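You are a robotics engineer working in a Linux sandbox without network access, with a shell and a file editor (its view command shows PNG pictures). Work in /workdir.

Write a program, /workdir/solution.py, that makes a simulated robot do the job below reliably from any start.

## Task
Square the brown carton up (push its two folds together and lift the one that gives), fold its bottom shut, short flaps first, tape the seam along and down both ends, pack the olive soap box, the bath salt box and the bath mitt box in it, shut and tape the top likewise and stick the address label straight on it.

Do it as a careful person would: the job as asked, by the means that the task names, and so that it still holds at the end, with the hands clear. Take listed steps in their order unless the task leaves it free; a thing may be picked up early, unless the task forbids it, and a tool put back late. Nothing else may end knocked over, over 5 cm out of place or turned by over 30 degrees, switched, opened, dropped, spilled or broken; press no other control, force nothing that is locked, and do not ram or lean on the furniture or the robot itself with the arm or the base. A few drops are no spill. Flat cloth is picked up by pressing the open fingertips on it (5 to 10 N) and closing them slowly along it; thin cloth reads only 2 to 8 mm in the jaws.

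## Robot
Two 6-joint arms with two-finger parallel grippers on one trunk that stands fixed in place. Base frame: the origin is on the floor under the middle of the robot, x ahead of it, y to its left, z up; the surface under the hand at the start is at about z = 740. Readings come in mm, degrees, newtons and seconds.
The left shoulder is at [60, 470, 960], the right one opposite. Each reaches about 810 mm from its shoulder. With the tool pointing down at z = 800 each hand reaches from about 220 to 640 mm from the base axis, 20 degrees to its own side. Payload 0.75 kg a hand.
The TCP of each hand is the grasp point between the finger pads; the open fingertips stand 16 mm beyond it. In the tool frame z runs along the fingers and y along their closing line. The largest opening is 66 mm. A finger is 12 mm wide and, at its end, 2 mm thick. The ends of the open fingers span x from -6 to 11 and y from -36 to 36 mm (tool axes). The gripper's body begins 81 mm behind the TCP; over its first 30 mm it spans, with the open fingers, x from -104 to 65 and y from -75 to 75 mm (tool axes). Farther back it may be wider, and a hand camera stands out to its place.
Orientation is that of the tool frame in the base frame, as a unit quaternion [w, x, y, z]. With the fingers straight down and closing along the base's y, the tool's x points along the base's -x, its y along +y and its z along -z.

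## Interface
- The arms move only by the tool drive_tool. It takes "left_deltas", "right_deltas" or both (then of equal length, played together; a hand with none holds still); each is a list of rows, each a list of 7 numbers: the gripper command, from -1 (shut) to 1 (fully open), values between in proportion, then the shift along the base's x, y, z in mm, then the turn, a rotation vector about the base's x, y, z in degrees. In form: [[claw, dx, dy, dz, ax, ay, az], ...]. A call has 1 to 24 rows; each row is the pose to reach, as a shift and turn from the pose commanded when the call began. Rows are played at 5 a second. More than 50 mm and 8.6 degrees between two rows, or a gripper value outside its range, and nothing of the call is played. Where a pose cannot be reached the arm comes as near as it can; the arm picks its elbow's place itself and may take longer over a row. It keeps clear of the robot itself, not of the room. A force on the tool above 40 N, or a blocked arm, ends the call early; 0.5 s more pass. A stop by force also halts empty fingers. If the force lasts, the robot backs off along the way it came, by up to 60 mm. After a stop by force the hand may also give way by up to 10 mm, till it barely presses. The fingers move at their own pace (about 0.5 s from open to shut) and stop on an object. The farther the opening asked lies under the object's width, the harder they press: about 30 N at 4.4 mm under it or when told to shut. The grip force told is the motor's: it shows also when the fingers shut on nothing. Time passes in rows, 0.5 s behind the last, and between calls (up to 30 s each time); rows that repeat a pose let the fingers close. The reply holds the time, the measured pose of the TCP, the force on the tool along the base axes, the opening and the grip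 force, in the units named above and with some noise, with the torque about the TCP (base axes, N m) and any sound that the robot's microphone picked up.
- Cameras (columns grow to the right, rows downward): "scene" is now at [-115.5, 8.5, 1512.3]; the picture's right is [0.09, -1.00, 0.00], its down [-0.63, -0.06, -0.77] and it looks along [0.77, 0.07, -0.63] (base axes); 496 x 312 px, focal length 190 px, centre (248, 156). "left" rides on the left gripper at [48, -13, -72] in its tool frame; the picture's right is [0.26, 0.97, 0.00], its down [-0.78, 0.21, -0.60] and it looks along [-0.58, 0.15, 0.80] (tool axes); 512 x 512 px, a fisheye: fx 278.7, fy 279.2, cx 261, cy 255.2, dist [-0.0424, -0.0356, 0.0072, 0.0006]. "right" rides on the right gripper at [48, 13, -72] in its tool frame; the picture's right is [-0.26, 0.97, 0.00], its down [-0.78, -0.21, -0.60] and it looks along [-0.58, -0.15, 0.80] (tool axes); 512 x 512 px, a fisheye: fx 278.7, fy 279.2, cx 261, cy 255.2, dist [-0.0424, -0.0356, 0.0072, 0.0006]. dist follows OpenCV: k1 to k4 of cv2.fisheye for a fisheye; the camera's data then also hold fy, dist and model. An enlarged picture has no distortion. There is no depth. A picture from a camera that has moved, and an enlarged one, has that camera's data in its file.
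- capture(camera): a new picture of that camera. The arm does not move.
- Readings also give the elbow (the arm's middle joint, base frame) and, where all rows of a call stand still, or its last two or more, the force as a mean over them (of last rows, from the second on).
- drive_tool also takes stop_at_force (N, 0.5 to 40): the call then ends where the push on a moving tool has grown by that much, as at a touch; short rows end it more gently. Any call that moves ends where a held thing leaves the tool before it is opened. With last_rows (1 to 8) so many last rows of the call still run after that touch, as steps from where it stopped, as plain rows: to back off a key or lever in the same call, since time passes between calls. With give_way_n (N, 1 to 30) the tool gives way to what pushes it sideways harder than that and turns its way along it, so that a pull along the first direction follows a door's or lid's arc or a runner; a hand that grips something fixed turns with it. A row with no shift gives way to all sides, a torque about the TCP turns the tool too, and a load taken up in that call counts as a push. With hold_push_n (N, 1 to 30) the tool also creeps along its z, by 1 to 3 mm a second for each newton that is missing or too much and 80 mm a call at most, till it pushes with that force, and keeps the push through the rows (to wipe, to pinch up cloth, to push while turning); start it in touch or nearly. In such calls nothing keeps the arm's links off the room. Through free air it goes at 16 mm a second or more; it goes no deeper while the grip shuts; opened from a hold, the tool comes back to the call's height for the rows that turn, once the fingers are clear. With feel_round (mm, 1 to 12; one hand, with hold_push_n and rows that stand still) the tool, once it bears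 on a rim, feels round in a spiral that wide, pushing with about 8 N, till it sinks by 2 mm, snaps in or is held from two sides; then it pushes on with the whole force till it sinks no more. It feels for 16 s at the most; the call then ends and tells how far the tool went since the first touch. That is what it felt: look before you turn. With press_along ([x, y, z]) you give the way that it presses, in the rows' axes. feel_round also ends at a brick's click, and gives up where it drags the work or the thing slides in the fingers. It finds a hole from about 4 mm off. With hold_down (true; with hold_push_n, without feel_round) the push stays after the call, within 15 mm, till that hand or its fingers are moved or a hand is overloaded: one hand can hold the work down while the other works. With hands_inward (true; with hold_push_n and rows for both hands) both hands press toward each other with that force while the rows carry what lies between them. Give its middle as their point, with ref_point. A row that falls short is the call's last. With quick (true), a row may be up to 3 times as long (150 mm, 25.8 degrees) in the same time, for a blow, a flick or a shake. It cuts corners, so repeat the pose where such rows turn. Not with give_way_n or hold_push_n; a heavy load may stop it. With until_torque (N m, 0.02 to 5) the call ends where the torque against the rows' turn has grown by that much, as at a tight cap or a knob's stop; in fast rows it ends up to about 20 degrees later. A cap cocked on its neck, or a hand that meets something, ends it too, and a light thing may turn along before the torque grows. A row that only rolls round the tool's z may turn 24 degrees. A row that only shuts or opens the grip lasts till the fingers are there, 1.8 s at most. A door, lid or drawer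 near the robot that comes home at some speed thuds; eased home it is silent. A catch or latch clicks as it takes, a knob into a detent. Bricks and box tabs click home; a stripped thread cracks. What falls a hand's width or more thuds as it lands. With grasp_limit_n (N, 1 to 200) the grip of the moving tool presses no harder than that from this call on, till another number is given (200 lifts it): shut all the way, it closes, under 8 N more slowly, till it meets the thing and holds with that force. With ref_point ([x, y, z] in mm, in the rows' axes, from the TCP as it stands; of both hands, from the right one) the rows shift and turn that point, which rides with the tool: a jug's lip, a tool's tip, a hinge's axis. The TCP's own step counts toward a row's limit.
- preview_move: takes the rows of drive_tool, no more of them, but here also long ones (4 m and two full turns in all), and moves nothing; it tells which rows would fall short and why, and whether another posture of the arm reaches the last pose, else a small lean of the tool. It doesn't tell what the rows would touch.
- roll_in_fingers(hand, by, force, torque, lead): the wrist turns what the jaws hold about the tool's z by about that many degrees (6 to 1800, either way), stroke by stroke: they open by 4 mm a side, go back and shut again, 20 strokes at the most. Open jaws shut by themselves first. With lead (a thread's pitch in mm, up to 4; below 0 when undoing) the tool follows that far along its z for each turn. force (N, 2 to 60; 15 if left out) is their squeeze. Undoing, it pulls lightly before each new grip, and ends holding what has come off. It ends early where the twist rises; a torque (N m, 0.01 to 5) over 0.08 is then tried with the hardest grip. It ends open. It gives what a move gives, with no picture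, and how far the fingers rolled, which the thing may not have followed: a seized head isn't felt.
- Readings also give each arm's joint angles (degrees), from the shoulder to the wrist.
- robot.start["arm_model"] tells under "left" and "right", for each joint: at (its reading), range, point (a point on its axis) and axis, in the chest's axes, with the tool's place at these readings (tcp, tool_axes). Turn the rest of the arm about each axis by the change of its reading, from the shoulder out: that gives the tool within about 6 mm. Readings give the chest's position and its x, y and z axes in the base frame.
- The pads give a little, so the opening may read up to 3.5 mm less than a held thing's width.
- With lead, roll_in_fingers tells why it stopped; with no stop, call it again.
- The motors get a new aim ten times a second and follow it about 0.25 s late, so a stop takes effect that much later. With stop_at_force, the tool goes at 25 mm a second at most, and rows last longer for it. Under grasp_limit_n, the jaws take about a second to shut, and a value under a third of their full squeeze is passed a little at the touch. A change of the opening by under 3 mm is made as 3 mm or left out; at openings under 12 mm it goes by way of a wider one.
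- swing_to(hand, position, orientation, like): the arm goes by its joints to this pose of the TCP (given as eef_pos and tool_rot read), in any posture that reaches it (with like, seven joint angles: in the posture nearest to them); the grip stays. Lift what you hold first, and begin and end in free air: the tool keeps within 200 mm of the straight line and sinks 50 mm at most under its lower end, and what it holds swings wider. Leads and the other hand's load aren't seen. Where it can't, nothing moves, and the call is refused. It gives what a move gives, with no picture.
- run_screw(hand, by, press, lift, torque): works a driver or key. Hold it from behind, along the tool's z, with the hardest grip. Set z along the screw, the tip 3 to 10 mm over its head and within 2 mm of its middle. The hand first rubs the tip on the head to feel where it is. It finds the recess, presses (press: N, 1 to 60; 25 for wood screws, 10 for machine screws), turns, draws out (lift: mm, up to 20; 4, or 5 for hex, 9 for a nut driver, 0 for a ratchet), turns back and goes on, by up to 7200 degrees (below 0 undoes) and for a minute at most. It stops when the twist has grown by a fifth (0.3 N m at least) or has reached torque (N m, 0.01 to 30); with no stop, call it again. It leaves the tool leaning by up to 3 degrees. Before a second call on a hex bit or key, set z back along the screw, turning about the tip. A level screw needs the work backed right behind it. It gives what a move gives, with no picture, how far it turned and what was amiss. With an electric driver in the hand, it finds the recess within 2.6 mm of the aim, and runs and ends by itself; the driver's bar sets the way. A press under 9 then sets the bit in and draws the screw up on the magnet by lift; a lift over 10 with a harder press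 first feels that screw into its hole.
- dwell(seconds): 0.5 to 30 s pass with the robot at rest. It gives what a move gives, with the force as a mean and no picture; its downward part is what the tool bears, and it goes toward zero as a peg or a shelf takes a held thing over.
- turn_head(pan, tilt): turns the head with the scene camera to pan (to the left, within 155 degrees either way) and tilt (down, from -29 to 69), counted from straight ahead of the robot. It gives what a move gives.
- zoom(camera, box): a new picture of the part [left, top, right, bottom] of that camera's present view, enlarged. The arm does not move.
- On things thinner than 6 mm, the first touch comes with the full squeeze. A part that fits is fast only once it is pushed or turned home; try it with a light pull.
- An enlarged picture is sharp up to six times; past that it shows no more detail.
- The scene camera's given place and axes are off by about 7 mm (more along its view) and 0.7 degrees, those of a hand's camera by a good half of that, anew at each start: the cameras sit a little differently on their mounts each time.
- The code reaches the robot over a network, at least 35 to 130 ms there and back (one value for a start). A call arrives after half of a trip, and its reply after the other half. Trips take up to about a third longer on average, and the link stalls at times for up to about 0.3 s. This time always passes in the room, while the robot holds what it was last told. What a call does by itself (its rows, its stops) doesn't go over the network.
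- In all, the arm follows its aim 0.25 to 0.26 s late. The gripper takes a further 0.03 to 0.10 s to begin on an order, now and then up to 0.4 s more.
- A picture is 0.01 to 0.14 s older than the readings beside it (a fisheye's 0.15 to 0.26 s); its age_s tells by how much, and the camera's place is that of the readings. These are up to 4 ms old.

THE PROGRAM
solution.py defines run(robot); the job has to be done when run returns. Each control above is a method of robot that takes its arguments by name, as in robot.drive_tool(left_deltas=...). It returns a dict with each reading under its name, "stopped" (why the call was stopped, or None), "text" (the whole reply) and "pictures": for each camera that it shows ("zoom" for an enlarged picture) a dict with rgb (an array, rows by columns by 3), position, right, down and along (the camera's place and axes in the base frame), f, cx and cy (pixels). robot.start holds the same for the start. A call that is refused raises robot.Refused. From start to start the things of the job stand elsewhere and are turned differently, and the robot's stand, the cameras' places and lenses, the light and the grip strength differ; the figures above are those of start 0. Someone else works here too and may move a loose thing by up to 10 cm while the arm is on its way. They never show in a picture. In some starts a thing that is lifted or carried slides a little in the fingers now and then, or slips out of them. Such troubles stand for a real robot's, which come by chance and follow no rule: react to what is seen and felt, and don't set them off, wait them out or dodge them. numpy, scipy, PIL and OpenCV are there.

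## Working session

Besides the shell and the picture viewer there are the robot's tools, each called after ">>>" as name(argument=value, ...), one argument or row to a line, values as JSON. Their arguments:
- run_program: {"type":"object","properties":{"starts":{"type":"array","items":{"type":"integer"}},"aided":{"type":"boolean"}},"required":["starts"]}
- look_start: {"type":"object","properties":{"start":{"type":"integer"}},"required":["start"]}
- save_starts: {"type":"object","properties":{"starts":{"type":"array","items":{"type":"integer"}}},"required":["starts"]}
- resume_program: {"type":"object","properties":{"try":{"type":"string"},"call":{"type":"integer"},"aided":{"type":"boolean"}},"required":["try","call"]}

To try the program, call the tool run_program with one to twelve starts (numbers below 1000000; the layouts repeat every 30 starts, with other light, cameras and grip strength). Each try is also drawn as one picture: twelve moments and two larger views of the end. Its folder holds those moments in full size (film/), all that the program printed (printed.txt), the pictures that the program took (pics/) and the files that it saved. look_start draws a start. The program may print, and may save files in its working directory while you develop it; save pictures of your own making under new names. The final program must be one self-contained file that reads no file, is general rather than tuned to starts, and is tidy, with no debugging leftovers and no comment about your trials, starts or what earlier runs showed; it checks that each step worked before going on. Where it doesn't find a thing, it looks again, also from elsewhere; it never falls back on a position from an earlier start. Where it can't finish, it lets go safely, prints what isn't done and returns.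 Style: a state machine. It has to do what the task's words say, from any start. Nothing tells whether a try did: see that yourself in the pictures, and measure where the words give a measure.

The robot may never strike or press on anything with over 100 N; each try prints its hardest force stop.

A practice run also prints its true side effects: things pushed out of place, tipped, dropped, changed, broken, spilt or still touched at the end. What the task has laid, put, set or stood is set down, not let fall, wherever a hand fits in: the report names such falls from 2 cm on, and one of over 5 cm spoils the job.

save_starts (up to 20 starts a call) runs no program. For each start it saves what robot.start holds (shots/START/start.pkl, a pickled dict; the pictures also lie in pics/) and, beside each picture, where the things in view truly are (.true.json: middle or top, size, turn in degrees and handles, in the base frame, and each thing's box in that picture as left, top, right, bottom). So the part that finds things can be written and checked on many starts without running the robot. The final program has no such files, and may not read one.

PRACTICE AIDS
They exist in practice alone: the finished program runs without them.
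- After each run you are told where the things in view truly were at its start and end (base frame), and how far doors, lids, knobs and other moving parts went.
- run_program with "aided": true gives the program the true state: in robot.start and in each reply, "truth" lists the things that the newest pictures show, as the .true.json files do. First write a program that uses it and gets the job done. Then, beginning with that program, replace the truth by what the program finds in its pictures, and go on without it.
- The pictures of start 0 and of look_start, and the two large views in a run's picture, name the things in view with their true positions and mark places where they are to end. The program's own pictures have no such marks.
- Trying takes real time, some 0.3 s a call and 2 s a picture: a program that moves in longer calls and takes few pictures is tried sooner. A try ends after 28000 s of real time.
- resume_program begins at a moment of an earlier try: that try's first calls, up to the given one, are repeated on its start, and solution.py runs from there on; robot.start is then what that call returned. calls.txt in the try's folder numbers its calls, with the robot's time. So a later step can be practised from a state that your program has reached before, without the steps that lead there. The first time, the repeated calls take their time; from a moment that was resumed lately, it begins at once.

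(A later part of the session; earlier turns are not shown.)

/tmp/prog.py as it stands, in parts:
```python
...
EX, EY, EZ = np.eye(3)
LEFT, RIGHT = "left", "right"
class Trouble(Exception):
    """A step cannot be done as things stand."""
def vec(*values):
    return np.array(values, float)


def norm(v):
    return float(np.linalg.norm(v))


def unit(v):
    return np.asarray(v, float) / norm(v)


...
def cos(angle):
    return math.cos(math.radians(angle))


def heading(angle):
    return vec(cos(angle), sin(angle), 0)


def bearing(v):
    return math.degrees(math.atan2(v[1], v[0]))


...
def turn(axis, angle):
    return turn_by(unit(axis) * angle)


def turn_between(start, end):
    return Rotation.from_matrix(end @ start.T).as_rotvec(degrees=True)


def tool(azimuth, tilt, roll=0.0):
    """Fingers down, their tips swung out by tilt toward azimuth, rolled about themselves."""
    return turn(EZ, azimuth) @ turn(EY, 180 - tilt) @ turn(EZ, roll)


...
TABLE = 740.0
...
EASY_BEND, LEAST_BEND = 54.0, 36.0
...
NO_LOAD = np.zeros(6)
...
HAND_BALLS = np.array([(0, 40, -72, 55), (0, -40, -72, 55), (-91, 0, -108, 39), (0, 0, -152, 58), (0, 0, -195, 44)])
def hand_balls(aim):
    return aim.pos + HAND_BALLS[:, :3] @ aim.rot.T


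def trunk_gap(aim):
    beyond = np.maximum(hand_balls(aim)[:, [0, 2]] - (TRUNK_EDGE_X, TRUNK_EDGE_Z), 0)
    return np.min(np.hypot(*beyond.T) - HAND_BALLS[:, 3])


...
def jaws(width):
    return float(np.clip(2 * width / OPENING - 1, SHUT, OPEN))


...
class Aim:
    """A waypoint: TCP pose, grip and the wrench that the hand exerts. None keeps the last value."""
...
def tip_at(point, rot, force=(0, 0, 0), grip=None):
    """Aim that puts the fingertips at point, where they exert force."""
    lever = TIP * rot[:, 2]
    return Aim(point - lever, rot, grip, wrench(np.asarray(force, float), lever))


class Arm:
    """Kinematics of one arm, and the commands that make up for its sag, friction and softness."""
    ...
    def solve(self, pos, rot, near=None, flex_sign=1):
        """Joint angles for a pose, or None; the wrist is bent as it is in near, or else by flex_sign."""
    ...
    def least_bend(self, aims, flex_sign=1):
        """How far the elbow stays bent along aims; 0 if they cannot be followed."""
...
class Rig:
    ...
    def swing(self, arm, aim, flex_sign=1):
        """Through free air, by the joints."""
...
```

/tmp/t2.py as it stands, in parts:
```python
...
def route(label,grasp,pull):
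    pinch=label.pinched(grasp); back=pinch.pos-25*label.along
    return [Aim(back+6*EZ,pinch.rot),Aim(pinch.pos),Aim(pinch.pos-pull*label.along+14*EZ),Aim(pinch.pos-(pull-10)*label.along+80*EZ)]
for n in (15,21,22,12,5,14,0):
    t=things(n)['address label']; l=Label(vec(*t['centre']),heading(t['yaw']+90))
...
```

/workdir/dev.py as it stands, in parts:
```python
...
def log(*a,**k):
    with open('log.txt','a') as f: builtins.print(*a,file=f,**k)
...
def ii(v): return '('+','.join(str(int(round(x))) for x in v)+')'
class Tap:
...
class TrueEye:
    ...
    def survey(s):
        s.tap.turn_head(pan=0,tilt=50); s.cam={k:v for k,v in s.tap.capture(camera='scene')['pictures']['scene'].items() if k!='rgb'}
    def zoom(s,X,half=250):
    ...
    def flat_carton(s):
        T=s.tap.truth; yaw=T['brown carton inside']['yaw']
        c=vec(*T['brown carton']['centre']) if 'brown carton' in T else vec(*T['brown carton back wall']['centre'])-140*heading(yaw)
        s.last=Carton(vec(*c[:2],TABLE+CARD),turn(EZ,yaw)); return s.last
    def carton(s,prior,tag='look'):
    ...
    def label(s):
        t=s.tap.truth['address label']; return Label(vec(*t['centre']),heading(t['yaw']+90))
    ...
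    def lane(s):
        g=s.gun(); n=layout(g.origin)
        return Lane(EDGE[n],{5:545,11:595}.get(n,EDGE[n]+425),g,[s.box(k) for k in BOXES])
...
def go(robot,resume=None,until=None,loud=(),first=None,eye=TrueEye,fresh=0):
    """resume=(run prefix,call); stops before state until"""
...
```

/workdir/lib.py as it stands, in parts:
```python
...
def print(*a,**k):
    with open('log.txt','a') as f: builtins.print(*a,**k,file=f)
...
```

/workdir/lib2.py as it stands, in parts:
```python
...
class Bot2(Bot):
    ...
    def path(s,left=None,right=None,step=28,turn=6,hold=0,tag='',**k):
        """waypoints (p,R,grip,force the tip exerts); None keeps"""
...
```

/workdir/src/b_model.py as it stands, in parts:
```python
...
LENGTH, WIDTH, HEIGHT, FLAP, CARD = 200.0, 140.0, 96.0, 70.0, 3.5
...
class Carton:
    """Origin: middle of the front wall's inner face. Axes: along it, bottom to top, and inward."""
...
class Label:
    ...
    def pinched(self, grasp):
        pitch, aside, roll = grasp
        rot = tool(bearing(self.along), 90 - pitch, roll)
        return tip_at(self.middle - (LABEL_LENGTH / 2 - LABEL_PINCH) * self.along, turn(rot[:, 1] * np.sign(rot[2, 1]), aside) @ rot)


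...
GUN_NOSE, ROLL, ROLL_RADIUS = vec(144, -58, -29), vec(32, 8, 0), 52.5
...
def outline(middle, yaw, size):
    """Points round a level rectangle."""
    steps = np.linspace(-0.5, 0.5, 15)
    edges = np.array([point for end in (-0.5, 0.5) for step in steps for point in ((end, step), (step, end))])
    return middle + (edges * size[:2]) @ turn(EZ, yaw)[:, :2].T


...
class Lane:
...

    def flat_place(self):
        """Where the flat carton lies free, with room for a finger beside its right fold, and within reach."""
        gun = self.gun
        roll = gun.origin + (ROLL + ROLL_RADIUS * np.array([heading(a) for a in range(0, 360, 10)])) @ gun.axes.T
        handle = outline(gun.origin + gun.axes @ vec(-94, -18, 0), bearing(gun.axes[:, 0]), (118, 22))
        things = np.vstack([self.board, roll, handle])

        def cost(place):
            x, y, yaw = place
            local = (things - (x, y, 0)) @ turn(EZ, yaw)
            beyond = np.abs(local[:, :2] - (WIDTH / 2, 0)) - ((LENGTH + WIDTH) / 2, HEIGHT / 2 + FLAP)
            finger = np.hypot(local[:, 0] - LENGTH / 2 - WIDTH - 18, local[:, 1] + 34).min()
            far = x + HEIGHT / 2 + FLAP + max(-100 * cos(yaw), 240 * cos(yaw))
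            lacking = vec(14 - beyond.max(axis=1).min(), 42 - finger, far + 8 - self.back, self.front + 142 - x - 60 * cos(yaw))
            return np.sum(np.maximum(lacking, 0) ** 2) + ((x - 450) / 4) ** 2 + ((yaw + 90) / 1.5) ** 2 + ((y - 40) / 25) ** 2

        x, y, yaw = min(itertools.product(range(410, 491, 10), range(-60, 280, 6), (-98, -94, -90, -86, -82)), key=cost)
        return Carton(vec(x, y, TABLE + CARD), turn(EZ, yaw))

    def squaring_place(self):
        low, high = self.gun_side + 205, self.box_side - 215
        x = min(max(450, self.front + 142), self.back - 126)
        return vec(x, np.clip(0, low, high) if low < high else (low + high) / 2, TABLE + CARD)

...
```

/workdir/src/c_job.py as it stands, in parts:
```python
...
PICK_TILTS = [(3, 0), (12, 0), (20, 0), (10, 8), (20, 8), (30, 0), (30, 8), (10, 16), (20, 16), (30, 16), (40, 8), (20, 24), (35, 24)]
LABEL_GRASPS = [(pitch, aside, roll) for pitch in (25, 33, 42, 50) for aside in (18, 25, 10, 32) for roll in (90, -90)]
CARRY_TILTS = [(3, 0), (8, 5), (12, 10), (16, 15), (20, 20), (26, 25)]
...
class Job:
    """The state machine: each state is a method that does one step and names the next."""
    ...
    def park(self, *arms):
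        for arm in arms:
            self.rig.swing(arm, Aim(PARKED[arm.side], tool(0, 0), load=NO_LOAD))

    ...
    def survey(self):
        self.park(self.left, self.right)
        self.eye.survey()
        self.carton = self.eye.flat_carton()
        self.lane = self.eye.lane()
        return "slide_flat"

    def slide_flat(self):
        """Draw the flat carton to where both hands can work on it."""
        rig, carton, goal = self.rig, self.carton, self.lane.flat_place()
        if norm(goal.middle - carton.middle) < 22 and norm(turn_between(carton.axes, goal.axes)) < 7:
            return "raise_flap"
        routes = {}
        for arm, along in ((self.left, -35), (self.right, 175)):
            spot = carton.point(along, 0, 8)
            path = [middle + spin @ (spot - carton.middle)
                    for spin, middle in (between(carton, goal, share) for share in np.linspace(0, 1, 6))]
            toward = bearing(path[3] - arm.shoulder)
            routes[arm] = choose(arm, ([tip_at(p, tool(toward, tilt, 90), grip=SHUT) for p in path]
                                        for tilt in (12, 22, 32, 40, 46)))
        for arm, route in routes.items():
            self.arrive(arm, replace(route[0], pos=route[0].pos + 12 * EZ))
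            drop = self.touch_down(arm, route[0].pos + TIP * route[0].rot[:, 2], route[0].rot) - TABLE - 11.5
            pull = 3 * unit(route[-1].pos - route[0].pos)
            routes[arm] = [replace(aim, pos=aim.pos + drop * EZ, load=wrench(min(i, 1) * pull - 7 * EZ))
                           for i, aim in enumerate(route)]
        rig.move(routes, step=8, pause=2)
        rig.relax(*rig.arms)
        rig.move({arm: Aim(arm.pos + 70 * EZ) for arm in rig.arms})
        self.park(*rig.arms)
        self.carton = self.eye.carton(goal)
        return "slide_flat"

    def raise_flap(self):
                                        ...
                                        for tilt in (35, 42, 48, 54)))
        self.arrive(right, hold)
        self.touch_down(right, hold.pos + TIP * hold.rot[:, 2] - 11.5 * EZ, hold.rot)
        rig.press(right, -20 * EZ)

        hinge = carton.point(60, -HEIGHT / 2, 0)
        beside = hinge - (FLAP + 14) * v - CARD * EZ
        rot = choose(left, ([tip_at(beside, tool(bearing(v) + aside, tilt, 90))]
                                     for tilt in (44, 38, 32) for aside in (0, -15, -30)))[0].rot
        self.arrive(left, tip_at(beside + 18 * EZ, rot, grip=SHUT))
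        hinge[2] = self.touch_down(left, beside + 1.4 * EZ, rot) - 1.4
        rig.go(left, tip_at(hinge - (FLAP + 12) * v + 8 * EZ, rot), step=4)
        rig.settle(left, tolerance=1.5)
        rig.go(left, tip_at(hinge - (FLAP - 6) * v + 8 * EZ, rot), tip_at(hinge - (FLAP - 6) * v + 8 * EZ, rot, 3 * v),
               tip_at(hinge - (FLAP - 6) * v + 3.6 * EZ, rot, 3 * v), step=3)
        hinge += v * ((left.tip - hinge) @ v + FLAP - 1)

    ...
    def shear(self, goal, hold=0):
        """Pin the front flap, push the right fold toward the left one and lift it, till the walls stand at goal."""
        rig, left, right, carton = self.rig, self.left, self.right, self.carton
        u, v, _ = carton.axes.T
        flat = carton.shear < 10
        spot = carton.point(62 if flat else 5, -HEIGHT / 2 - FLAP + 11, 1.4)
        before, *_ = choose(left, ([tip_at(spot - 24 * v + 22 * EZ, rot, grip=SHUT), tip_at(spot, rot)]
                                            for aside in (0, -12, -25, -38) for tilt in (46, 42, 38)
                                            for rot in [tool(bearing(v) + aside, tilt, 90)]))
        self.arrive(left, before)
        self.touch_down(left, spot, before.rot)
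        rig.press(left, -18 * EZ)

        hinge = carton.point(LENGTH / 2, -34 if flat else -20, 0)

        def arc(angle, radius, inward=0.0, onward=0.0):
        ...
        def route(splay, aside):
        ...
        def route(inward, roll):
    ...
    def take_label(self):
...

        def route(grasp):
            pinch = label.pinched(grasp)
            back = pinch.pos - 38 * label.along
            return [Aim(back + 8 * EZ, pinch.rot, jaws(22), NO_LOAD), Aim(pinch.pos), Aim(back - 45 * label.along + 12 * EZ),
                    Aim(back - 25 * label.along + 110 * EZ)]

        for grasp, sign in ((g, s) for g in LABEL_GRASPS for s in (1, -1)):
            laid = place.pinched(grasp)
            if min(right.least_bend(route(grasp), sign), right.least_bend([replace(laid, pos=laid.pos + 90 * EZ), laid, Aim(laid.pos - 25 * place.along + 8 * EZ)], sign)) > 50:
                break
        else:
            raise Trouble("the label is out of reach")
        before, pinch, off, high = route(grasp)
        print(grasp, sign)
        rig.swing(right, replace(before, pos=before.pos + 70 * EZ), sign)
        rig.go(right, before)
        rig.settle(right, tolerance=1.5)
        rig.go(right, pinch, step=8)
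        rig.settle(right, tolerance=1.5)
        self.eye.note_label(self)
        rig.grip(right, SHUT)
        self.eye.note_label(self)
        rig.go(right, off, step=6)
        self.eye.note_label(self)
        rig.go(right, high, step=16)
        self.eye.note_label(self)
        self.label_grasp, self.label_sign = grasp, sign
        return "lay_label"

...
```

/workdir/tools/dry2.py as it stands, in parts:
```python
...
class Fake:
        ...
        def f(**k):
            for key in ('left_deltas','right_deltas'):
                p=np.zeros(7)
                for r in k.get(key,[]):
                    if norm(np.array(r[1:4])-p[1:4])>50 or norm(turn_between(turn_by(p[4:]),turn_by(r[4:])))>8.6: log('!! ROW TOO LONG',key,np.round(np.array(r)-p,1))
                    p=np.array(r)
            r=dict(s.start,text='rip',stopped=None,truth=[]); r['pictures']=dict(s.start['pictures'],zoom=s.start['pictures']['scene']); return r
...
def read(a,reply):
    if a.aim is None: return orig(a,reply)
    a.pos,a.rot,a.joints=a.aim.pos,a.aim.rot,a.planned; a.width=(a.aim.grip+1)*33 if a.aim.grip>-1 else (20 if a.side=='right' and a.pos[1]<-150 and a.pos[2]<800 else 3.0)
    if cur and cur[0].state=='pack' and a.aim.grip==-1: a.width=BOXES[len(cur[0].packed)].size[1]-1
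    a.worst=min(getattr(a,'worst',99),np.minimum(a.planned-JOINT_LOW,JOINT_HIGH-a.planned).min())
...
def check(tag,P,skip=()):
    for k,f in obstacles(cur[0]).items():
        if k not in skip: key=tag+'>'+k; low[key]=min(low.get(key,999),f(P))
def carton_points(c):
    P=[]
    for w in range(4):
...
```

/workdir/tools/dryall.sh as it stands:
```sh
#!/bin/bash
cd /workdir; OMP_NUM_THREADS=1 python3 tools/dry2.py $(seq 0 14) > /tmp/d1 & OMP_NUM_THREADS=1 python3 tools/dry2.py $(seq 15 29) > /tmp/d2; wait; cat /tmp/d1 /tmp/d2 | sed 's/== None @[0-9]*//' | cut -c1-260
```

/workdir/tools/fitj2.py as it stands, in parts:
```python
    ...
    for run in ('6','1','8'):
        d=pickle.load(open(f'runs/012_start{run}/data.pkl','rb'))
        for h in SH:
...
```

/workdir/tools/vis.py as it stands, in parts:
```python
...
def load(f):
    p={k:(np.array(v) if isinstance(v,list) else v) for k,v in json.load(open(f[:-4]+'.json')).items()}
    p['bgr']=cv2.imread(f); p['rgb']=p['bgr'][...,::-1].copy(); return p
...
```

```bash
cd /workdir; sed -i 's/Aim(pinch.pos-pull\*label.along+14\*EZ)/Aim(pinch.pos-30*label.along+10*EZ),Aim(pinch.pos-pull*label.along+45*EZ)/; s/(pull-10)\*label.along+80\*EZ/(pull-10)*label.along+100*EZ/; s/for n in (15,21,22,12,5,14,0)/for n in (15,21,22)/' /tmp/t2.py; python3 /tmp/t2.py; ls runs/070_start3/pics | head -50; cat runs/070_start3/log.txt | cut -c1-200 | grep -v '^\[' 
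```

```text
15 ['42,0,90,1:49', '42,0,90,-1:49', '42,0,-90,1:49', '42,0,-90,-1:49', '42,18,90,1:77', '42,18,90,-1:77', '42,18,-90,1:77', '42,18,-90,-1:77', '42,25,90,1:86', '42,25,90,-1:86', '42,25,-90,1:86', '42,25,-90,-1:86', '42,32,90,1:94', '42,32,90,-1:94', '42,32,-90,1:94', '42,32,-90,-1:94', '42,42,90,1:104', '42,42,90,-1:104', '42,42,-90,1:104', '42,42,-90,-1:104', '50,0,90,1:49', '50,0,-90,-1:49', '50,18,90,1:78', '50,18,90,-1:78', '50,18,-90,1:78', '50,18,-90,-1:78', '50,25,90,1:86', '50,25,90,-1:86', '50,25,-90,1:86', '50,25,-90,-1:86', '50,32,90,1:94', '50,32,90,-1:94', '50,32,-90,1:94', '50,32,-90,-1:94', '50,42,90,1:104', '50,42,90,-1:104', '50,42,-90,1:104', '50,42,-90,-1:104', '58,0,90,1:49', '58,0,-90,-1:49'] 59
21 ['42,0,90,1:39', '42,0,90,-1:39', '42,0,-90,1:39', '42,0,-90,-1:39', '42,18,90,1:73', '42,18,90,-1:73', '42,18,-90,1:73', '42,18,-90,-1:73', '50,0,90,-1:40', '50,0,-90,1:40', '50,18,90,-1:73', '50,25,90,-1:82', '50,25,-90,-1:82', '50,32,90,1:90', '50,32,-90,-1:90', '50,42,90,1:100', '50,42,-90,-1:100', '58,0,90,-1:39', '58,0,-90,1:39', '58,25,90,1:82', '58,25,-90,-1:82', '58,32,90,1:90', '58,32,-90,-1:90', '58,42,90,1:100', '58,42,-90,-1:100'] 51
22 ['50,0,90,-1:49', '50,0,-90,1:49', '58,0,90,-1:49', '58,0,-90,1:49', '58,18,90,-1:78', '58,18,-90,-1:78', '58,25,90,1:86', '58,25,-90,-1:86', '58,32,90,1:94', '58,32,-90,-1:94', '58,42,90,1:104', '58,42,-90,-1:104'] 30
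450_zoom.json
450_zoom.png
454_zoom.json
454_zoom.png
455_right.json
455_right.png
457_zoom.json
457_zoom.png
458_right.json
458_right.png
460_zoom.json
460_zoom.png
461_right.json
461_right.png
463_zoom.json
463_zoom.png
464_right.json
464_right.png
467_zoom.json
467_zoom.png
468_right.json
468_right.png
470_zoom.json
470_zoom.png
471_right.json
471_right.png
473_zoom.json
473_zoom.png
474_right.json
474_right.png
478_zoom.json
478_zoom.png
479_right.json
479_right.png
482_zoom.json
482_zoom.png
483_right.json
483_right.png
489_zoom.json
489_zoom.png
490_right.json
490_right.png
== take_label @389
(33, 18, 90) 1
  label 394 394 [475.0, -552.0, 816.0] yaw -69.0 tilt 0 [815.0, 817.0] tip (445,-564,815) w 21.8
  label 397 397 [477.0, -551.0, 823.0] yaw -69.0 tilt 0 [815.0, 831.0] tip (448,-564,817) w 0.3
  label 400 400 [391.0, -582.0, 813.0] yaw -70.0 tilt 40 [784.0, 841.0] tip (368,-593,827) w 0.1
  label 403 403 [410.0, -574.0, 911.0] yaw -70.0 tilt 38 [884.0, 939.0] tip (387,-587,924) w 0.1
== lay_label @403
  label 407 407 [364.0, -12.0, 912.0] yaw -118.0 tilt 40 [883.0, 940.0] tip (336,-1,932) w 0.3
  label 410 410 [371.0, -15.0, 870.0] yaw -118.0 tilt 41 [841.0, 899.0] tip (343,-3,890) w 0.3
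  label 413 413 [372.0, -17.0, 848.0] yaw -118.0 tilt 3 [840.0, 857.0] tip (337,-2,849) w 0.3
== press_label @413
  label 418 418 [372.0, -16.0, 848.0] yaw -118.0 tilt 0 [840.0, 857.0] tip (337,-1,848) w 0.3
  label 422 422 [370.0, -14.0, 840.0] yaw -119.0 tilt 0 [840.0, 841.0] tip (314,11,853) w 10.4
  label 428 428 [370.0, -14.0, 840.0] yaw -119.0 tilt 0 [840.0, 841.0] tip (250,-649,1084) w 10.4
== None @428
```

```bash
cd /workdir; python3 - <<'E'
import re
s=open('tools/dry2.py').read()
s=s.replace("""        if k not in skip: key=tag+'>'+k; low[key]=min(low.get(key,999),f(P))""","""        if k not in skip:
            key=tag+'>'+k; d=f(P); low[key]=min(low.get(key,999),d)
            if d<6 and os.environ.get('V'): log('   near',key,round(d),'tip',ii(P[:4].mean(0)),'pt',ii(min(P,key=lambda p:f(p[None]))))""")
open('tools/dry2.py','w').write(s)
E
V=1 python3 tools/dry2.py 18 | grep -E 'near|==' | head -30;  V=1 python3 tools/dry2.py 24 | grep -E 'near|==' | tail -32
```

```text
== survey @0
== slide_flat @4
== raise_flap @4
== open_carton @19
   near r>gun 2 tip (453,-143,781) pt (457,-151,796)
   near r>gun -5 tip (453,-143,754) pt (462,-158,784)
   near r>gun -12 tip (453,-143,740) pt (466,-165,786)
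   near r>gun -10 tip (453,-142,742) pt (466,-164,788)
   near r>gun -7 tip (453,-142,745) pt (466,-164,791)
   near r>gun -8 tip (452,-138,745) pt (465,-160,790)
   near r>gun -6 tip (452,-134,745) pt (465,-156,790)
   near r>gun -3 tip (451,-130,744) pt (464,-152,790)
   near r>gun -3 tip (451,-130,744) pt (464,-152,790)
   near r>gun -3 tip (451,-130,744) pt (464,-152,790)
   near r>gun -2 tip (451,-129,751) pt (464,-152,796)
   near r>gun 4 tip (451,-127,757) pt (464,-152,802)
== make_room @35
== square @45
== stand_up @60
== fold_short_flaps @70
== fold_near_flap @79
== fold_far_flap @85
== take_gun @96
== hold_flaps @103
== tape_first_end @106
== tape_seam @114
== tape_last_end @121
== cut_tape @125
== return_gun @128
== turn_over @139
== hold_flaps @114
== tape_first_end @117
== tape_seam @125
== tape_last_end @132
== cut_tape @136
== return_gun @139
== turn_over @150
== draw_near @162
== pack @171
== pack @197
== pack @221
== fold_short_flaps @246
   near r>gun 5 tip (428,-6,829) pt (504,-120,803)
   near r>gun 1 tip (428,-6,826) pt (504,-120,799)
   near r>gun 1 tip (428,-6,826) pt (504,-120,799)
   near r>gun 1 tip (428,-6,826) pt (504,-120,799)
   near r>gun 1 tip (428,-6,826) pt (504,-120,799)
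   near r>gun 1 tip (428,-6,826) pt (504,-120,799)
== fold_near_flap @255
== fold_far_flap @261
== take_gun @272
== hold_flaps @279
== tape_first_end @282
== tape_seam @290
== tape_last_end @297
== cut_tape @301
== return_gun @304
== take_label @315
== lay_label @321
== press_label @324
== smooth_label @332
== None @338
```

```bash
cd /workdir; grep -hE 'look|==' runs/06[89]_start3/log.txt runs/049_start3/log.txt runs/040_start3/log.txt | cut -c1-150; ls runs/069_start3; cat runs/069_start3/pics/$(ls runs/069_start3/pics | grep zoom.json | tail -1)
```

```text
== draw_near @221
  look[235] mid(344,26,790) u152 uz=0 vz=90 th=88 B(90,90,90,90) T(2,0,1,0) err 0 n1
== pack @235
  look[259] mid(343,25,791) u152 uz=-0 vz=90 th=88 B(90,90,90,90) T(1,0,0,0) err 2 n11
== pack @259
  look[280] mid(344,25,791) u153 uz=-0 vz=90 th=88 B(90,90,90,90) T(1,0,0,-1) err 2 n10
== pack @280
  look[302] mid(344,25,791) u153 uz=-0 vz=90 th=88 B(90,90,90,90) T(1,0,0,-1) err 2 n10
== fold_short_flaps @302
== fold_near_flap @315
  look[323] mid(361,32,790) u153 uz=-0 vz=90 th=93 B(90,90,90,90) T(82,95,0,89) err 2 n11
== fold_far_flap @323
  look[332] mid(359,30,790) u154 uz=-0 vz=90 th=93 B(90,90,90,90) T(52,89,29,88) err 3 n11
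== take_gun @334
== fold_far_flap @323
  look[333] mid(358,30,790) u155 uz=-0 vz=90 th=93 B(90,90,90,90) T(53,89,47,88) err 2 n11
== take_gun @335
== hold_flaps @343
  look[348] mid(358,30,790) u154 uz=-0 vz=90 th=93 B(90,90,90,90) T(88,90,90,90) err 2 n10
== tape_first_end @348
== tape_seam @358
== tape_last_end @366
== cut_tape @371
== return_gun @374
  look[389] mid(358,29,790) u154 uz=-0 vz=90 th=93 B(90,90,90,90) T(90,90,90,90) err 0 n1
== take_label @389
== fold_near_flap @122
  look[131] mid(380,-19,858) u-29 uz=-0 vz=-90 th=90 B(90,90,-42,90) T(-1,0,2,0) err 2 n12
== fold_far_flap @131
  look[140] mid(377,-29,858) u-29 uz=-0 vz=-90 th=88 B(53,88,38,89) T(2,0,1,0) err 2 n12
== take_gun @142
== square @76
  look[95] mid(465,-3,814) u-88 uz=-0 vz=-0 th=92 B(0,0,-41,0) T(1,0,0,0) err 3 n11
== stand_up @95
  look[107] mid(381,-18,859) u-50 uz=0 vz=-90 th=92 B(0,0,-41,0) T(1,0,0,0) err 0 n1
== fold_short_flaps @107
  look[118] mid(378,-17,859) u-50 uz=0 vz=-90 th=92 B(0,0,-41,0) T(1,0,0,0) err 0 n1
== None @118
calls.txt
film
film.png
log.txt
pics
printed.txt
solution.py
state.pkl
{"position": [-124.7, 0.1, 1495.9], "right": [0.0008, -1.0, 0.0], "down": [-0.7656, -0.0006, -0.6433], "along": [0.6433, 0.0005, -0.7656], "f": 2046.1, "cx": -992.0, "cy": 210.6, "age_s": 0.054}
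```

```bash
cd /workdir; cat shots/7/pics/000_left.json; echo; python3 -c "
import json
for c in ('left','right','scene'):
  print(c)
  for t in json.load(open(f'shots/7/pics/000_{c}.true.json'))[:20]:
    if 'size' in t and 'box' in t: print(' ',t['name'],t['centre'],t['size'],t['yaw'],t['box'])"; grep -n "def proj" -A14 lib.py
```

```text
{"position": [334.9, 445.7, 1158.2], "right": [-0.2555, 0.9668, 0.0026], "down": [0.7841, 0.2056, 0.5856], "along": [0.5656, 0.1516, -0.8106], "f": 278.7, "cx": 261.0, "cy": 255.2, "fy": 279.2, "dist": [-0.0424, -0.0356, 0.0072, 0.0006], "model": "fisheye", "age_s": 0.2}
left
45:def proj(p,X):
46-    d=np.asarray(X,float)-p['position']; x,y,z=d@p['right'],d@p['down'],d@p['along']
47-    if p.get('model')=='fisheye':
48-        r=np.hypot(x,y); t=np.arctan2(r,z); k=p['dist']; td=t*(1+k[0]*t**2+k[1]*t**4+k[2]*t**6+k[3]*t**8)
49-        return np.stack([p['cx']+p['f']*td*x/r,p['cy']+p['fy']*td*y/r],-1)
50-    return np.stack([p['cx']+p['f']*x/z,p['cy']+p['f']*y/z],-1)
51-import builtins
52-def print(*a,**k):
53-    with open('log.txt','a') as f: builtins.print(*a,**k,file=f)
54-def ii(v): return '('+','.join(str(int(round(x))) for x in v)+')'
55-class Bot:
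56-    def __init__(s,robot,state=None):
57-        s.r=robot; s.last=robot.start; s.n=0; s.truth={}; s.cam=None; s.mem={}; s.quiet=False
58-        s.cmd={h:(s.pos(h),s.ori(h)) for h in SH}; s.grip={h:1.0 for h in SH}
59-        if state:Traceback (most recent call last):
  File "<string>", line 5, in <module>
    for t in json.load(open(f'shots/7/pics/000_{c}.true.json'))[:20]:
             ~~~~~~~~~~~~~~~~~~~~~~~~~~~~~~~~~~~~~~~~~~~~~~~~~~^^^^^
KeyError: slice(None, 20, None)
```

```bash
cd /workdir; python3 -c "
import json
for c in ('left','right','scene'):
  d=json.load(open(f'shots/7/pics/000_{c}.true.json')); print(c,{k:(v if not isinstance(v,list) else len(v)) for k,v in d.items()})
  for t in [v for v in d.values() if isinstance(v,list)][0]:
    if 'size' in t and 'box' in t: print(' ',t['name'],t['centre'],t['size'],t['yaw'],t['box'])"
```

```text
left {'time_s': 0.0, 'things': 16}
  brown carton [480.0, 144.0, 742.0] [200.0, 96.0, 4.0] -90.0 [52, 113, 135, 199]
  olive soap box [377.0, 542.0, 776.0] [85.0, 36.0, 56.0] -126.0 [292, 106, 356, 175]
  bath salt box [416.0, 464.0, 781.0] [70.0, 42.0, 66.0] -126.0 [228, 121, 291, 185]
  bath mitt box [499.0, 446.0, 779.0] [100.0, 30.0, 62.0] -126.0 [201, 165, 265, 240]
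  gift board [428.0, 480.0, 744.0] [180.0, 220.0, 8.0] -126.0 [175, 71, 364, 229]
  red tape gun [497.0, -172.0, 769.0] [307.0, 125.0, 58.0] -4.0 [-23, 97, 36, 221]
right {'time_s': 0.0, 'things': 16}
  olive soap box [377.0, 542.0, 776.0] [85.0, 36.0, 56.0] -126.0 [532, 159, 538, 175]
  bath salt box [416.0, 464.0, 781.0] [70.0, 42.0, 66.0] -126.0 [511, 166, 545, 225]
  bath mitt box [499.0, 446.0, 779.0] [100.0, 30.0, 62.0] -126.0 [504, 215, 524, 231]
  address label [435.0, -373.0, 815.0] [60.0, 90.0, 0.0] -91.0 [31, 301, 57, 328]
  gift board [428.0, 480.0, 744.0] [180.0, 220.0, 8.0] -126.0 [452, 79, 546, 235]
  red tape gun [497.0, -172.0, 769.0] [307.0, 125.0, 58.0] -4.0 [102, 229, 221, 390]
scene {'time_s': 0.0, 'things': 16}
  olive soap box [377.0, 542.0, 776.0] [85.0, 36.0, 56.0] -126.0 [108, 158, 133, 182]
  bath salt box [416.0, 464.0, 781.0] [70.0, 42.0, 66.0] -126.0 [130, 150, 154, 174]
  bath mitt box [499.0, 446.0, 779.0] [100.0, 30.0, 62.0] -126.0 [141, 135, 165, 158]
  gift board [428.0, 480.0, 744.0] [180.0, 220.0, 8.0] -126.0 [108, 145, 177, 194]
  red tape gun [497.0, -172.0, 769.0] [307.0, 125.0, 58.0] -4.0 [282, 123, 311, 184]
```

```bash
cd /workdir; cat > /tmp/t3.py <<'E'
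import sys,json,itertools,numpy as np
from scipy.optimize import least_squares
from scipy.spatial.transform import Rotation as R
np.set_printoptions(precision=1,suppress=True,linewidth=200)
def proj(p,X):
    d=np.asarray(X,float)-p['position']; x,y,z=d@p['right'],d@p['down'],d@p['along']
    if p.get('model')=='fisheye':
        r=np.hypot(x,y); t=np.arctan2(r,z); k=p['dist']; td=t*(1+k[0]*t**2+k[1]*t**4+k[2]*t**6+k[3]*t**8)
        return np.stack([p['cx']+p['f']*td*x/r,p['cy']+p['fy']*td*y/r],-1)
    return np.stack([p['cx']+p['f']*x/z,p['cy']+p['f']*y/z],-1)
S=np.array(list(itertools.product((-.5,.5),repeat=3)))
for n in range(0,30,2):
  o=f'{n}'
  for c in ('left','scene'):
    p={k:(np.array(v) if isinstance(v,list) else v) for k,v in json.load(open(f'shots/{n}/pics/000_{c}.json')).items()}
    T=[t for t in json.load(open(f'shots/{n}/pics/000_{c}.true.json'))['things'] if 'box' in t and 'size' in t and ('box' in t['name'] or 'board' in t['name'] or t['name'] in('brown carton','address label'))]
    T=[t for t in T if min(t['box'])>20 and max(t['box'])<490]
    def res(x):
        Q=R.from_rotvec(x[:3],degrees=True).as_matrix(); q=dict(p,position=p['position']+x[3:],**{k:Q@p[k] for k in('right','down','along')}); r=[]
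        for t in T:
            uv=proj(q,np.array(t['centre'])+(S*t['size'])@R.from_euler('z',t['yaw'],degrees=True).as_matrix().T); r+=list(np.r_[uv.min(0),uv.max(0)]-t['box'])
        return np.r_[r,x[3:]/10]
    f=least_squares(res,np.zeros(6),loss='soft_l1'); o+=f' | {c} n{len(T)} rot{f.x[:3]} pos{f.x[3:]} rms0 {np.std(res(np.zeros(6))):.1f} rms {np.std(f.fun):.1f}'
  print(o)
E
python3 /tmp/t3.py
```

```text
0 | left n5 rot[-0.8  0.   2.1] pos[-8.  24.4  0.4] rms0 9.5 rms 2.7 | scene n4 rot[-0.3 -0.8  0.7] pos[-2.2 -0.7  5.5] rms0 0.9 rms 0.6
2 | left n4 rot[ 1.4 -2.7 -3.3] pos[-18.4  -2.2  -4.4] rms0 4.4 rms 3.6 | scene n5 rot[-0.2  0.5  0.1] pos[-4.4  2.5 10.3] rms0 1.7 rms 0.7
4 | left n5 rot[-0.5  2.5  3.4] pos[-0.4 -4.9 17.9] rms0 12.5 rms 7.6 | scene n5 rot[ 0.4 -0.3  0. ] pos[ 2.7  0.5 -1.7] rms0 0.7 rms 0.4
6 | left n5 rot[-1.7 -0.4  4.3] pos[ 1.2 -1.2 -4.8] rms0 11.5 rms 8.5 | scene n5 rot[-0.3  0.3 -0. ] pos[ 2.1 -3.3 -3.7] rms0 1.2 rms 0.9
8 | left n4 rot[-0.9  0.9  1.6] pos[-0.6 -3.8  3.8] rms0 3.0 rms 0.9 | scene n5 rot[-0.4  0.3  0.6] pos[-8.3 -1.7  5.9] rms0 2.3 rms 1.6
10 | left n5 rot[-3.6  0.6 -0.1] pos[ 3.  29.7 18.9] rms0 13.5 rms 10.4 | scene n5 rot[-0.6 -0.4 -0.2] pos[-13.1  -1.7   5.6] rms0 1.6 rms 1.0
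12 | left n5 rot[-0.3 -1.2  0.3] pos[-1.3  7.2  4.4] rms0 5.5 rms 5.0 | scene n5 rot[-0.1 -0.1  0.3] pos[-3.7 -4.2  2.9] rms0 1.1 rms 1.0
14 | left n5 rot[-1.2 -3.8 -0.9] pos[ -5.5   7.5 -13.5] rms0 9.8 rms 6.6 | scene n5 rot[-0.4 -0.5  0. ] pos[-0.2 -2.2  6. ] rms0 2.1 rms 0.4
16 | left n5 rot[-4.4 -5.1 -1.5] pos[-22.    9.7  10.3] rms0 11.4 rms 4.2 | scene n5 rot[ 0.1 -0.1 -0.1] pos[ 2.9 -2.2 -2.3] rms0 0.7 rms 0.3
18 | left n5 rot[ 2.9 -3.9  3. ] pos[  6.5  -8.8 -10.3] rms0 10.6 rms 5.7 | scene n5 rot[1.1 0.2 0.1] pos[-1.9  1.7  3.8] rms0 2.0 rms 0.3
20 | left n5 rot[-2.2  0.8 -0.3] pos[-2.9 19.1 15.8] rms0 4.1 rms 2.4 | scene n5 rot[0.3 0.7 0.1] pos[ 1.7 -0.4 -3.2] rms0 1.8 rms 0.4
22 | left n4 rot[ 6.8 -4.  -3.3] pos[ -0.7  -4.9 -12.8] rms0 8.4 rms 1.8 | scene n5 rot[ 0.  -0.6 -0.1] pos[ 7.4  4.1 -9.6] rms0 1.6 rms 0.6
24 | left n4 rot[ 1.5 -2.5 -2.2] pos[-9.8  1.3  0.2] rms0 5.5 rms 0.5 | scene n5 rot[ 0.6 -0.9  0.5] pos[-8.  -0.8 10. ] rms0 1.7 rms 1.0
26 | left n4 rot[ 0.4  2.4 -1.4] pos[2.6 4.2 8.6] rms0 7.8 rms 6.4 | scene n5 rot[-0.7  0.4 -0.1] pos[ 4.1 -0.8 -5.1] rms0 1.4 rms 0.8
28 | left n4 rot[ 0.3 -0.6 -3.4] pos[ 1.8  4.3 -1.3] rms0 6.3 rms 1.2 | scene n5 rot[-0.8 -0.3 -0. ] pos[-1.2  1.1  3.4] rms0 1.9 rms 1.1
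```

```bash
cd /workdir; python3 - <<'E'
s=open('src/b_model.py').read()
a=s.index("    def flat_place(self):"); b=s.index("    def squaring_place")
s=s[:a]+'''    def flat_place(self, carton):
        """Where the flat carton lies free, with room for a finger beside its right fold; None if it does so now."""
        gun = self.gun
        roll = gun.origin + (ROLL + ROLL_RADIUS * np.array([heading(a) for a in range(0, 360, 10)])) @ gun.axes.T
        handle = outline(gun.origin + gun.axes @ vec(-94, -18, 0), bearing(gun.axes[:, 0]), (118, 22))
        things = np.vstack([self.board, roll, handle])

        def cost(place):
            x, y, yaw = place
            local = (things - (x, y, 0)) @ turn(EZ, yaw)
            beyond = np.abs(local[:, :2] - (WIDTH / 2, 0)) - ((LENGTH + WIDTH) / 2, HEIGHT / 2 + FLAP)
            finger = np.hypot(local[:, 0] - LENGTH / 2 - WIDTH - 18, local[:, 1] + 34).min()
            far = x + HEIGHT / 2 + FLAP + max(-100 * cos(yaw), 240 * cos(yaw))
            lacking = vec(14 - beyond.max(axis=1).min(), 42 - finger, far + 8 - self.back, self.front + 142 - x - 60 * cos(yaw))
            return np.sum(np.maximum(lacking, 0) ** 2) + ((x - 450) / 4) ** 2 + ((yaw + 90) / 1.5) ** 2 + ((y - 40) / 25) ** 2

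        x, y, yaw = min(itertools.product(range(410, 491, 10), range(-60, 280, 6), (-98, -94, -90, -86, -82)), key=cost)
        if cost((*carton.origin[:2], bearing(carton.axes[:, 0]))) > cost((x, y, yaw)) + 45:
            return Carton(vec(x, y, TABLE + CARD), turn(EZ, yaw))

'''+s[b:]
open('src/b_model.py','w').write(s)
s=open('src/c_job.py').read()
s=s.replace('''self.carton, self.lane.flat_place()
        if norm(goal.middle - carton.middle) < 22 and norm(turn_between(carton.axes, goal.axes)) < 7:
''','''self.carton, self.lane.flat_place(self.carton)
        if goal is None:
''')
s=s.replace("for tilt in (44, 38, 32) for aside in (0, -15, -30)))[0].rot","for aside in (0, -15, -30, -42, -54) for tilt in (44, 38, 32)))[0].rot")
s=s.replace("for aside in (0, -12, -25, -38) for tilt in (46, 42, 38)","for aside in (0, -12, -25, -38, -50, -60) for tilt in (46, 42, 38)")
a=s.index("        def route(grasp):"); b=s.index("        rig.swing(right, replace(before, pos=before.pos + 70 * EZ), sign)")
s=s[:a]+'''        def taking(grasp):
            pinch, back = label.pinched(grasp), -label.along
            return [Aim(pinch.pos + 28 * back + 6 * EZ, pinch.rot, jaws(22), NO_LOAD), Aim(pinch.pos),
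                    Aim(pinch.pos + 30 * back + 10 * EZ), Aim(pinch.pos + 72 * back + 45 * EZ), Aim(pinch.pos + 62 * back + 110 * EZ)]

        def laying(grasp):
            laid = place.pinched(grasp)
            return [replace(laid, pos=laid.pos + 90 * EZ), laid, Aim(laid.pos - 25 * place.along + 8 * EZ)]

        def easiest(route, aside, roll):
            options = [((pitch, aside, roll), sign) for pitch in LABEL_PITCHES for sign in (1, -1)]
            return max(((min(right.least_bend(route(grasp), sign), EASY_BEND), grasp, sign) for grasp, sign in options), key=lambda o: o[0])

        (bend, grasp, sign), (bend_laid, self.label_grasp, self.label_sign) = max(
            ((easiest(taking, aside, roll), easiest(laying, aside, roll)) for aside in LABEL_ASIDES for roll in (90, -90)),
            key=lambda plan: min(plan[0][0], plan[1][0]))
        if min(bend, bend_laid) < LEAST_BEND:
            raise Trouble("the label is out of reach")
        before, pinch, *off, high = taking(grasp)
        print(grasp, sign, self.label_grasp, self.label_sign)
'''+s[b:]
s=s.replace("rig.go(right, off, step=6)","rig.go(right, *off, step=6)").replace("        self.label_grasp, self.label_sign = grasp, sign\n","")
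s=s.replace("LABEL_GRASPS = [(pitch, aside, roll) for pitch in (25, 33, 42, 50) for aside in (18, 25, 10, 32) for roll in (90, -90)]","LABEL_PITCHES, LABEL_ASIDES = (33, 42, 25, 50, 58), (18, 10, 25, 5, 0, 32)")
open('src/c_job.py','w').write(s)
E
OMP_NUM_THREADS=1 python3 tools/dry2.py 5 29 18 23 10 & OMP_NUM_THREADS=1 python3 tools/dry2.py 15 21 22 11 14; wait
cat > solution.py <<'E'
import sys; sys.path.insert(0,'/workdir')
from dev import *
def poses(arm,n):
    r=np.random.default_rng(1+arm.sign); s=arm.sign; out=[]
    while len(out)<n:
        p=vec(r.uniform(320,450),s*r.uniform(-260,50),r.choice([845,860,940]))
        rot=tool(s*r.uniform(45,150),r.uniform(0,68),r.choice([0,90,180,-90])+r.uniform(-15,15)); sg=1 if len(out)%4 else -1
        a=tip_at(p,rot); q=arm.solve(a.pos,a.rot,flex_sign=sg); view=unit(p-vec(-125,0,1500))
        if q is None or q[2]<56 or abs(q[4])<15 or trunk_gap(a)<15 or (hand_balls(a)[:,2]-HAND_BALLS[:,3]).min()<835 or (hand_balls(a)[:,0]+HAND_BALLS[:,3]).max()>570 or rot[:,2]@view>0.62 or abs(rot[:,1]@view)>0.8: continue
        out.append((a,sg,q))
    return sorted(out,key=lambda o:o[2][3]+o[2][5]*.5)
def run(robot):
    tap=Tap(robot); eye=TrueEye(tap); job=Job(tap,eye); tap.rig=rig=job.rig; D=[]
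    def rec(tag,r,arm=None):
        D.append(dict(tag=tag,call=tap.n,truth=r.get('truth'),pic={k:v for k,v in list(r['pictures'].values())[0].items()},arm=arm and dict(side=arm.side,pos=arm.pos,rot=arm.rot,q=arm.joints,w=arm.width,drag=arm.drag.copy()))) 
    def zoom(tag,X,half,arm=None):
        c=proj(eye.cam,X); h=half*eye.cam['f']/((np.asarray(X)-eye.cam['position'])@eye.cam['along']); h=min(h,248); v=h*312/496; c=np.clip(c,[h,v],[496-h,312-v])
        rec(tag,tap.zoom(camera='scene',box=[int(c[0]-h),int(c[1]-v),int(c[0]+h),int(c[1]+v)]),arm)
    try:
        job.park(job.left,job.right); eye.survey(); T=tap.truth
        zoom('wide',vec(430,0,740),760); zoom('flat',eye.flat_carton().middle+vec(0,-70,0),290); zoom('boxes',vec(*T['bath salt box']['centre']),200); zoom('gun',vec(*T['red tape gun']['centre']),230); zoom('label',vec(*T['address label']['centre']),170)
        for arm in rig.arms:
            for a,sg,q in poses(arm,16):
                rig.swing(arm,a,sg); zoom('tip',arm.pos,180,arm); rec('hand',tap.capture(camera=arm.side),arm)
            job.park(arm)
    except Exception as e: log('!!',repr(e),traceback.format_exc())
    pickle.dump(D,open('data.pkl','wb'))
E
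cat > /tmp/t4.py <<'E'
import sys,os; sys.path.insert(0,'/workdir'); os.chdir('/tmp')
import solution; from dev import *
for s in (LEFT,RIGHT):
    for a,sg,q in solution.poses(Arm(s),16)[::3]: print(ii(a.pos),ii(a.rot[:,2]*100),ii(q))
E
python3 /tmp/t4.py
```

```text
5 == raise_flap @15  slide_flat C>leaf4;  slide_flat C>leaf4;  Trouble("the work is out of the left arm's reach") ['step:653', 'raise_flap:736', 'choose:626'];
29 == raise_flap @15  Trouble("the work is out of the left arm's reach") ['step:653', 'raise_flap:736', 'choose:626'];
18 == None @338  return_gun r>carton8;  fold_short_flaps r>gun8;
23 == None @338
10 == None @338  open_carton r>gun10;  fold_short_flaps r>gun8;
15 == None @338  take_gun G>leaf3;  return_gun G>leaf3;  take_gun G>leaf3;  return_gun G>leaf3;
21 == None @338  tape_last_end r53;  fold_short_flaps r>gun8;  take_label gap7;
22 == take_label @315  fold_short_flaps r>gun8;  Trouble('the right arm cannot reach [ 297. -368.  857.]') ['step:653', 'take_label:1233', 'go:380', 'move:347', 'advance:70', 'advance:249'];
11 == None @338  open_carton r>gun10;  turn_over l>mitt4;
14 == None @338  open_carton r>gun9;
(366,131,955) (-7,-29,-95) (41,16,91,-163,-66,-151)
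(442,88,872) (-31,-54,-78) (32,42,71,-139,-71,67)
(413,164,875) (-18,-38,-91) (31,27,92,28,62,-94)
(437,194,871) (-32,-68,-66) (18,34,91,51,73,-112)
(345,-35,873) (-36,-40,-84) (50,48,56,34,73,7)
(410,28,949) (16,-80,-59) (42,22,98,70,32,8)
(449,-157,860) (-16,26,-95) (32,35,79,-160,-68,-113)
(382,-66,947) (-33,85,-41) (31,30,93,-106,-70,158)
(362,-119,855) (16,74,-65) (37,19,123,97,30,-139)
(448,-220,858) (-24,50,-83) (19,31,91,36,67,78)
(426,-115,858) (9,57,-81) (35,26,102,46,35,91)
(358,-254,951) (8,70,-71) (15,-3,127,56,52,159)
```

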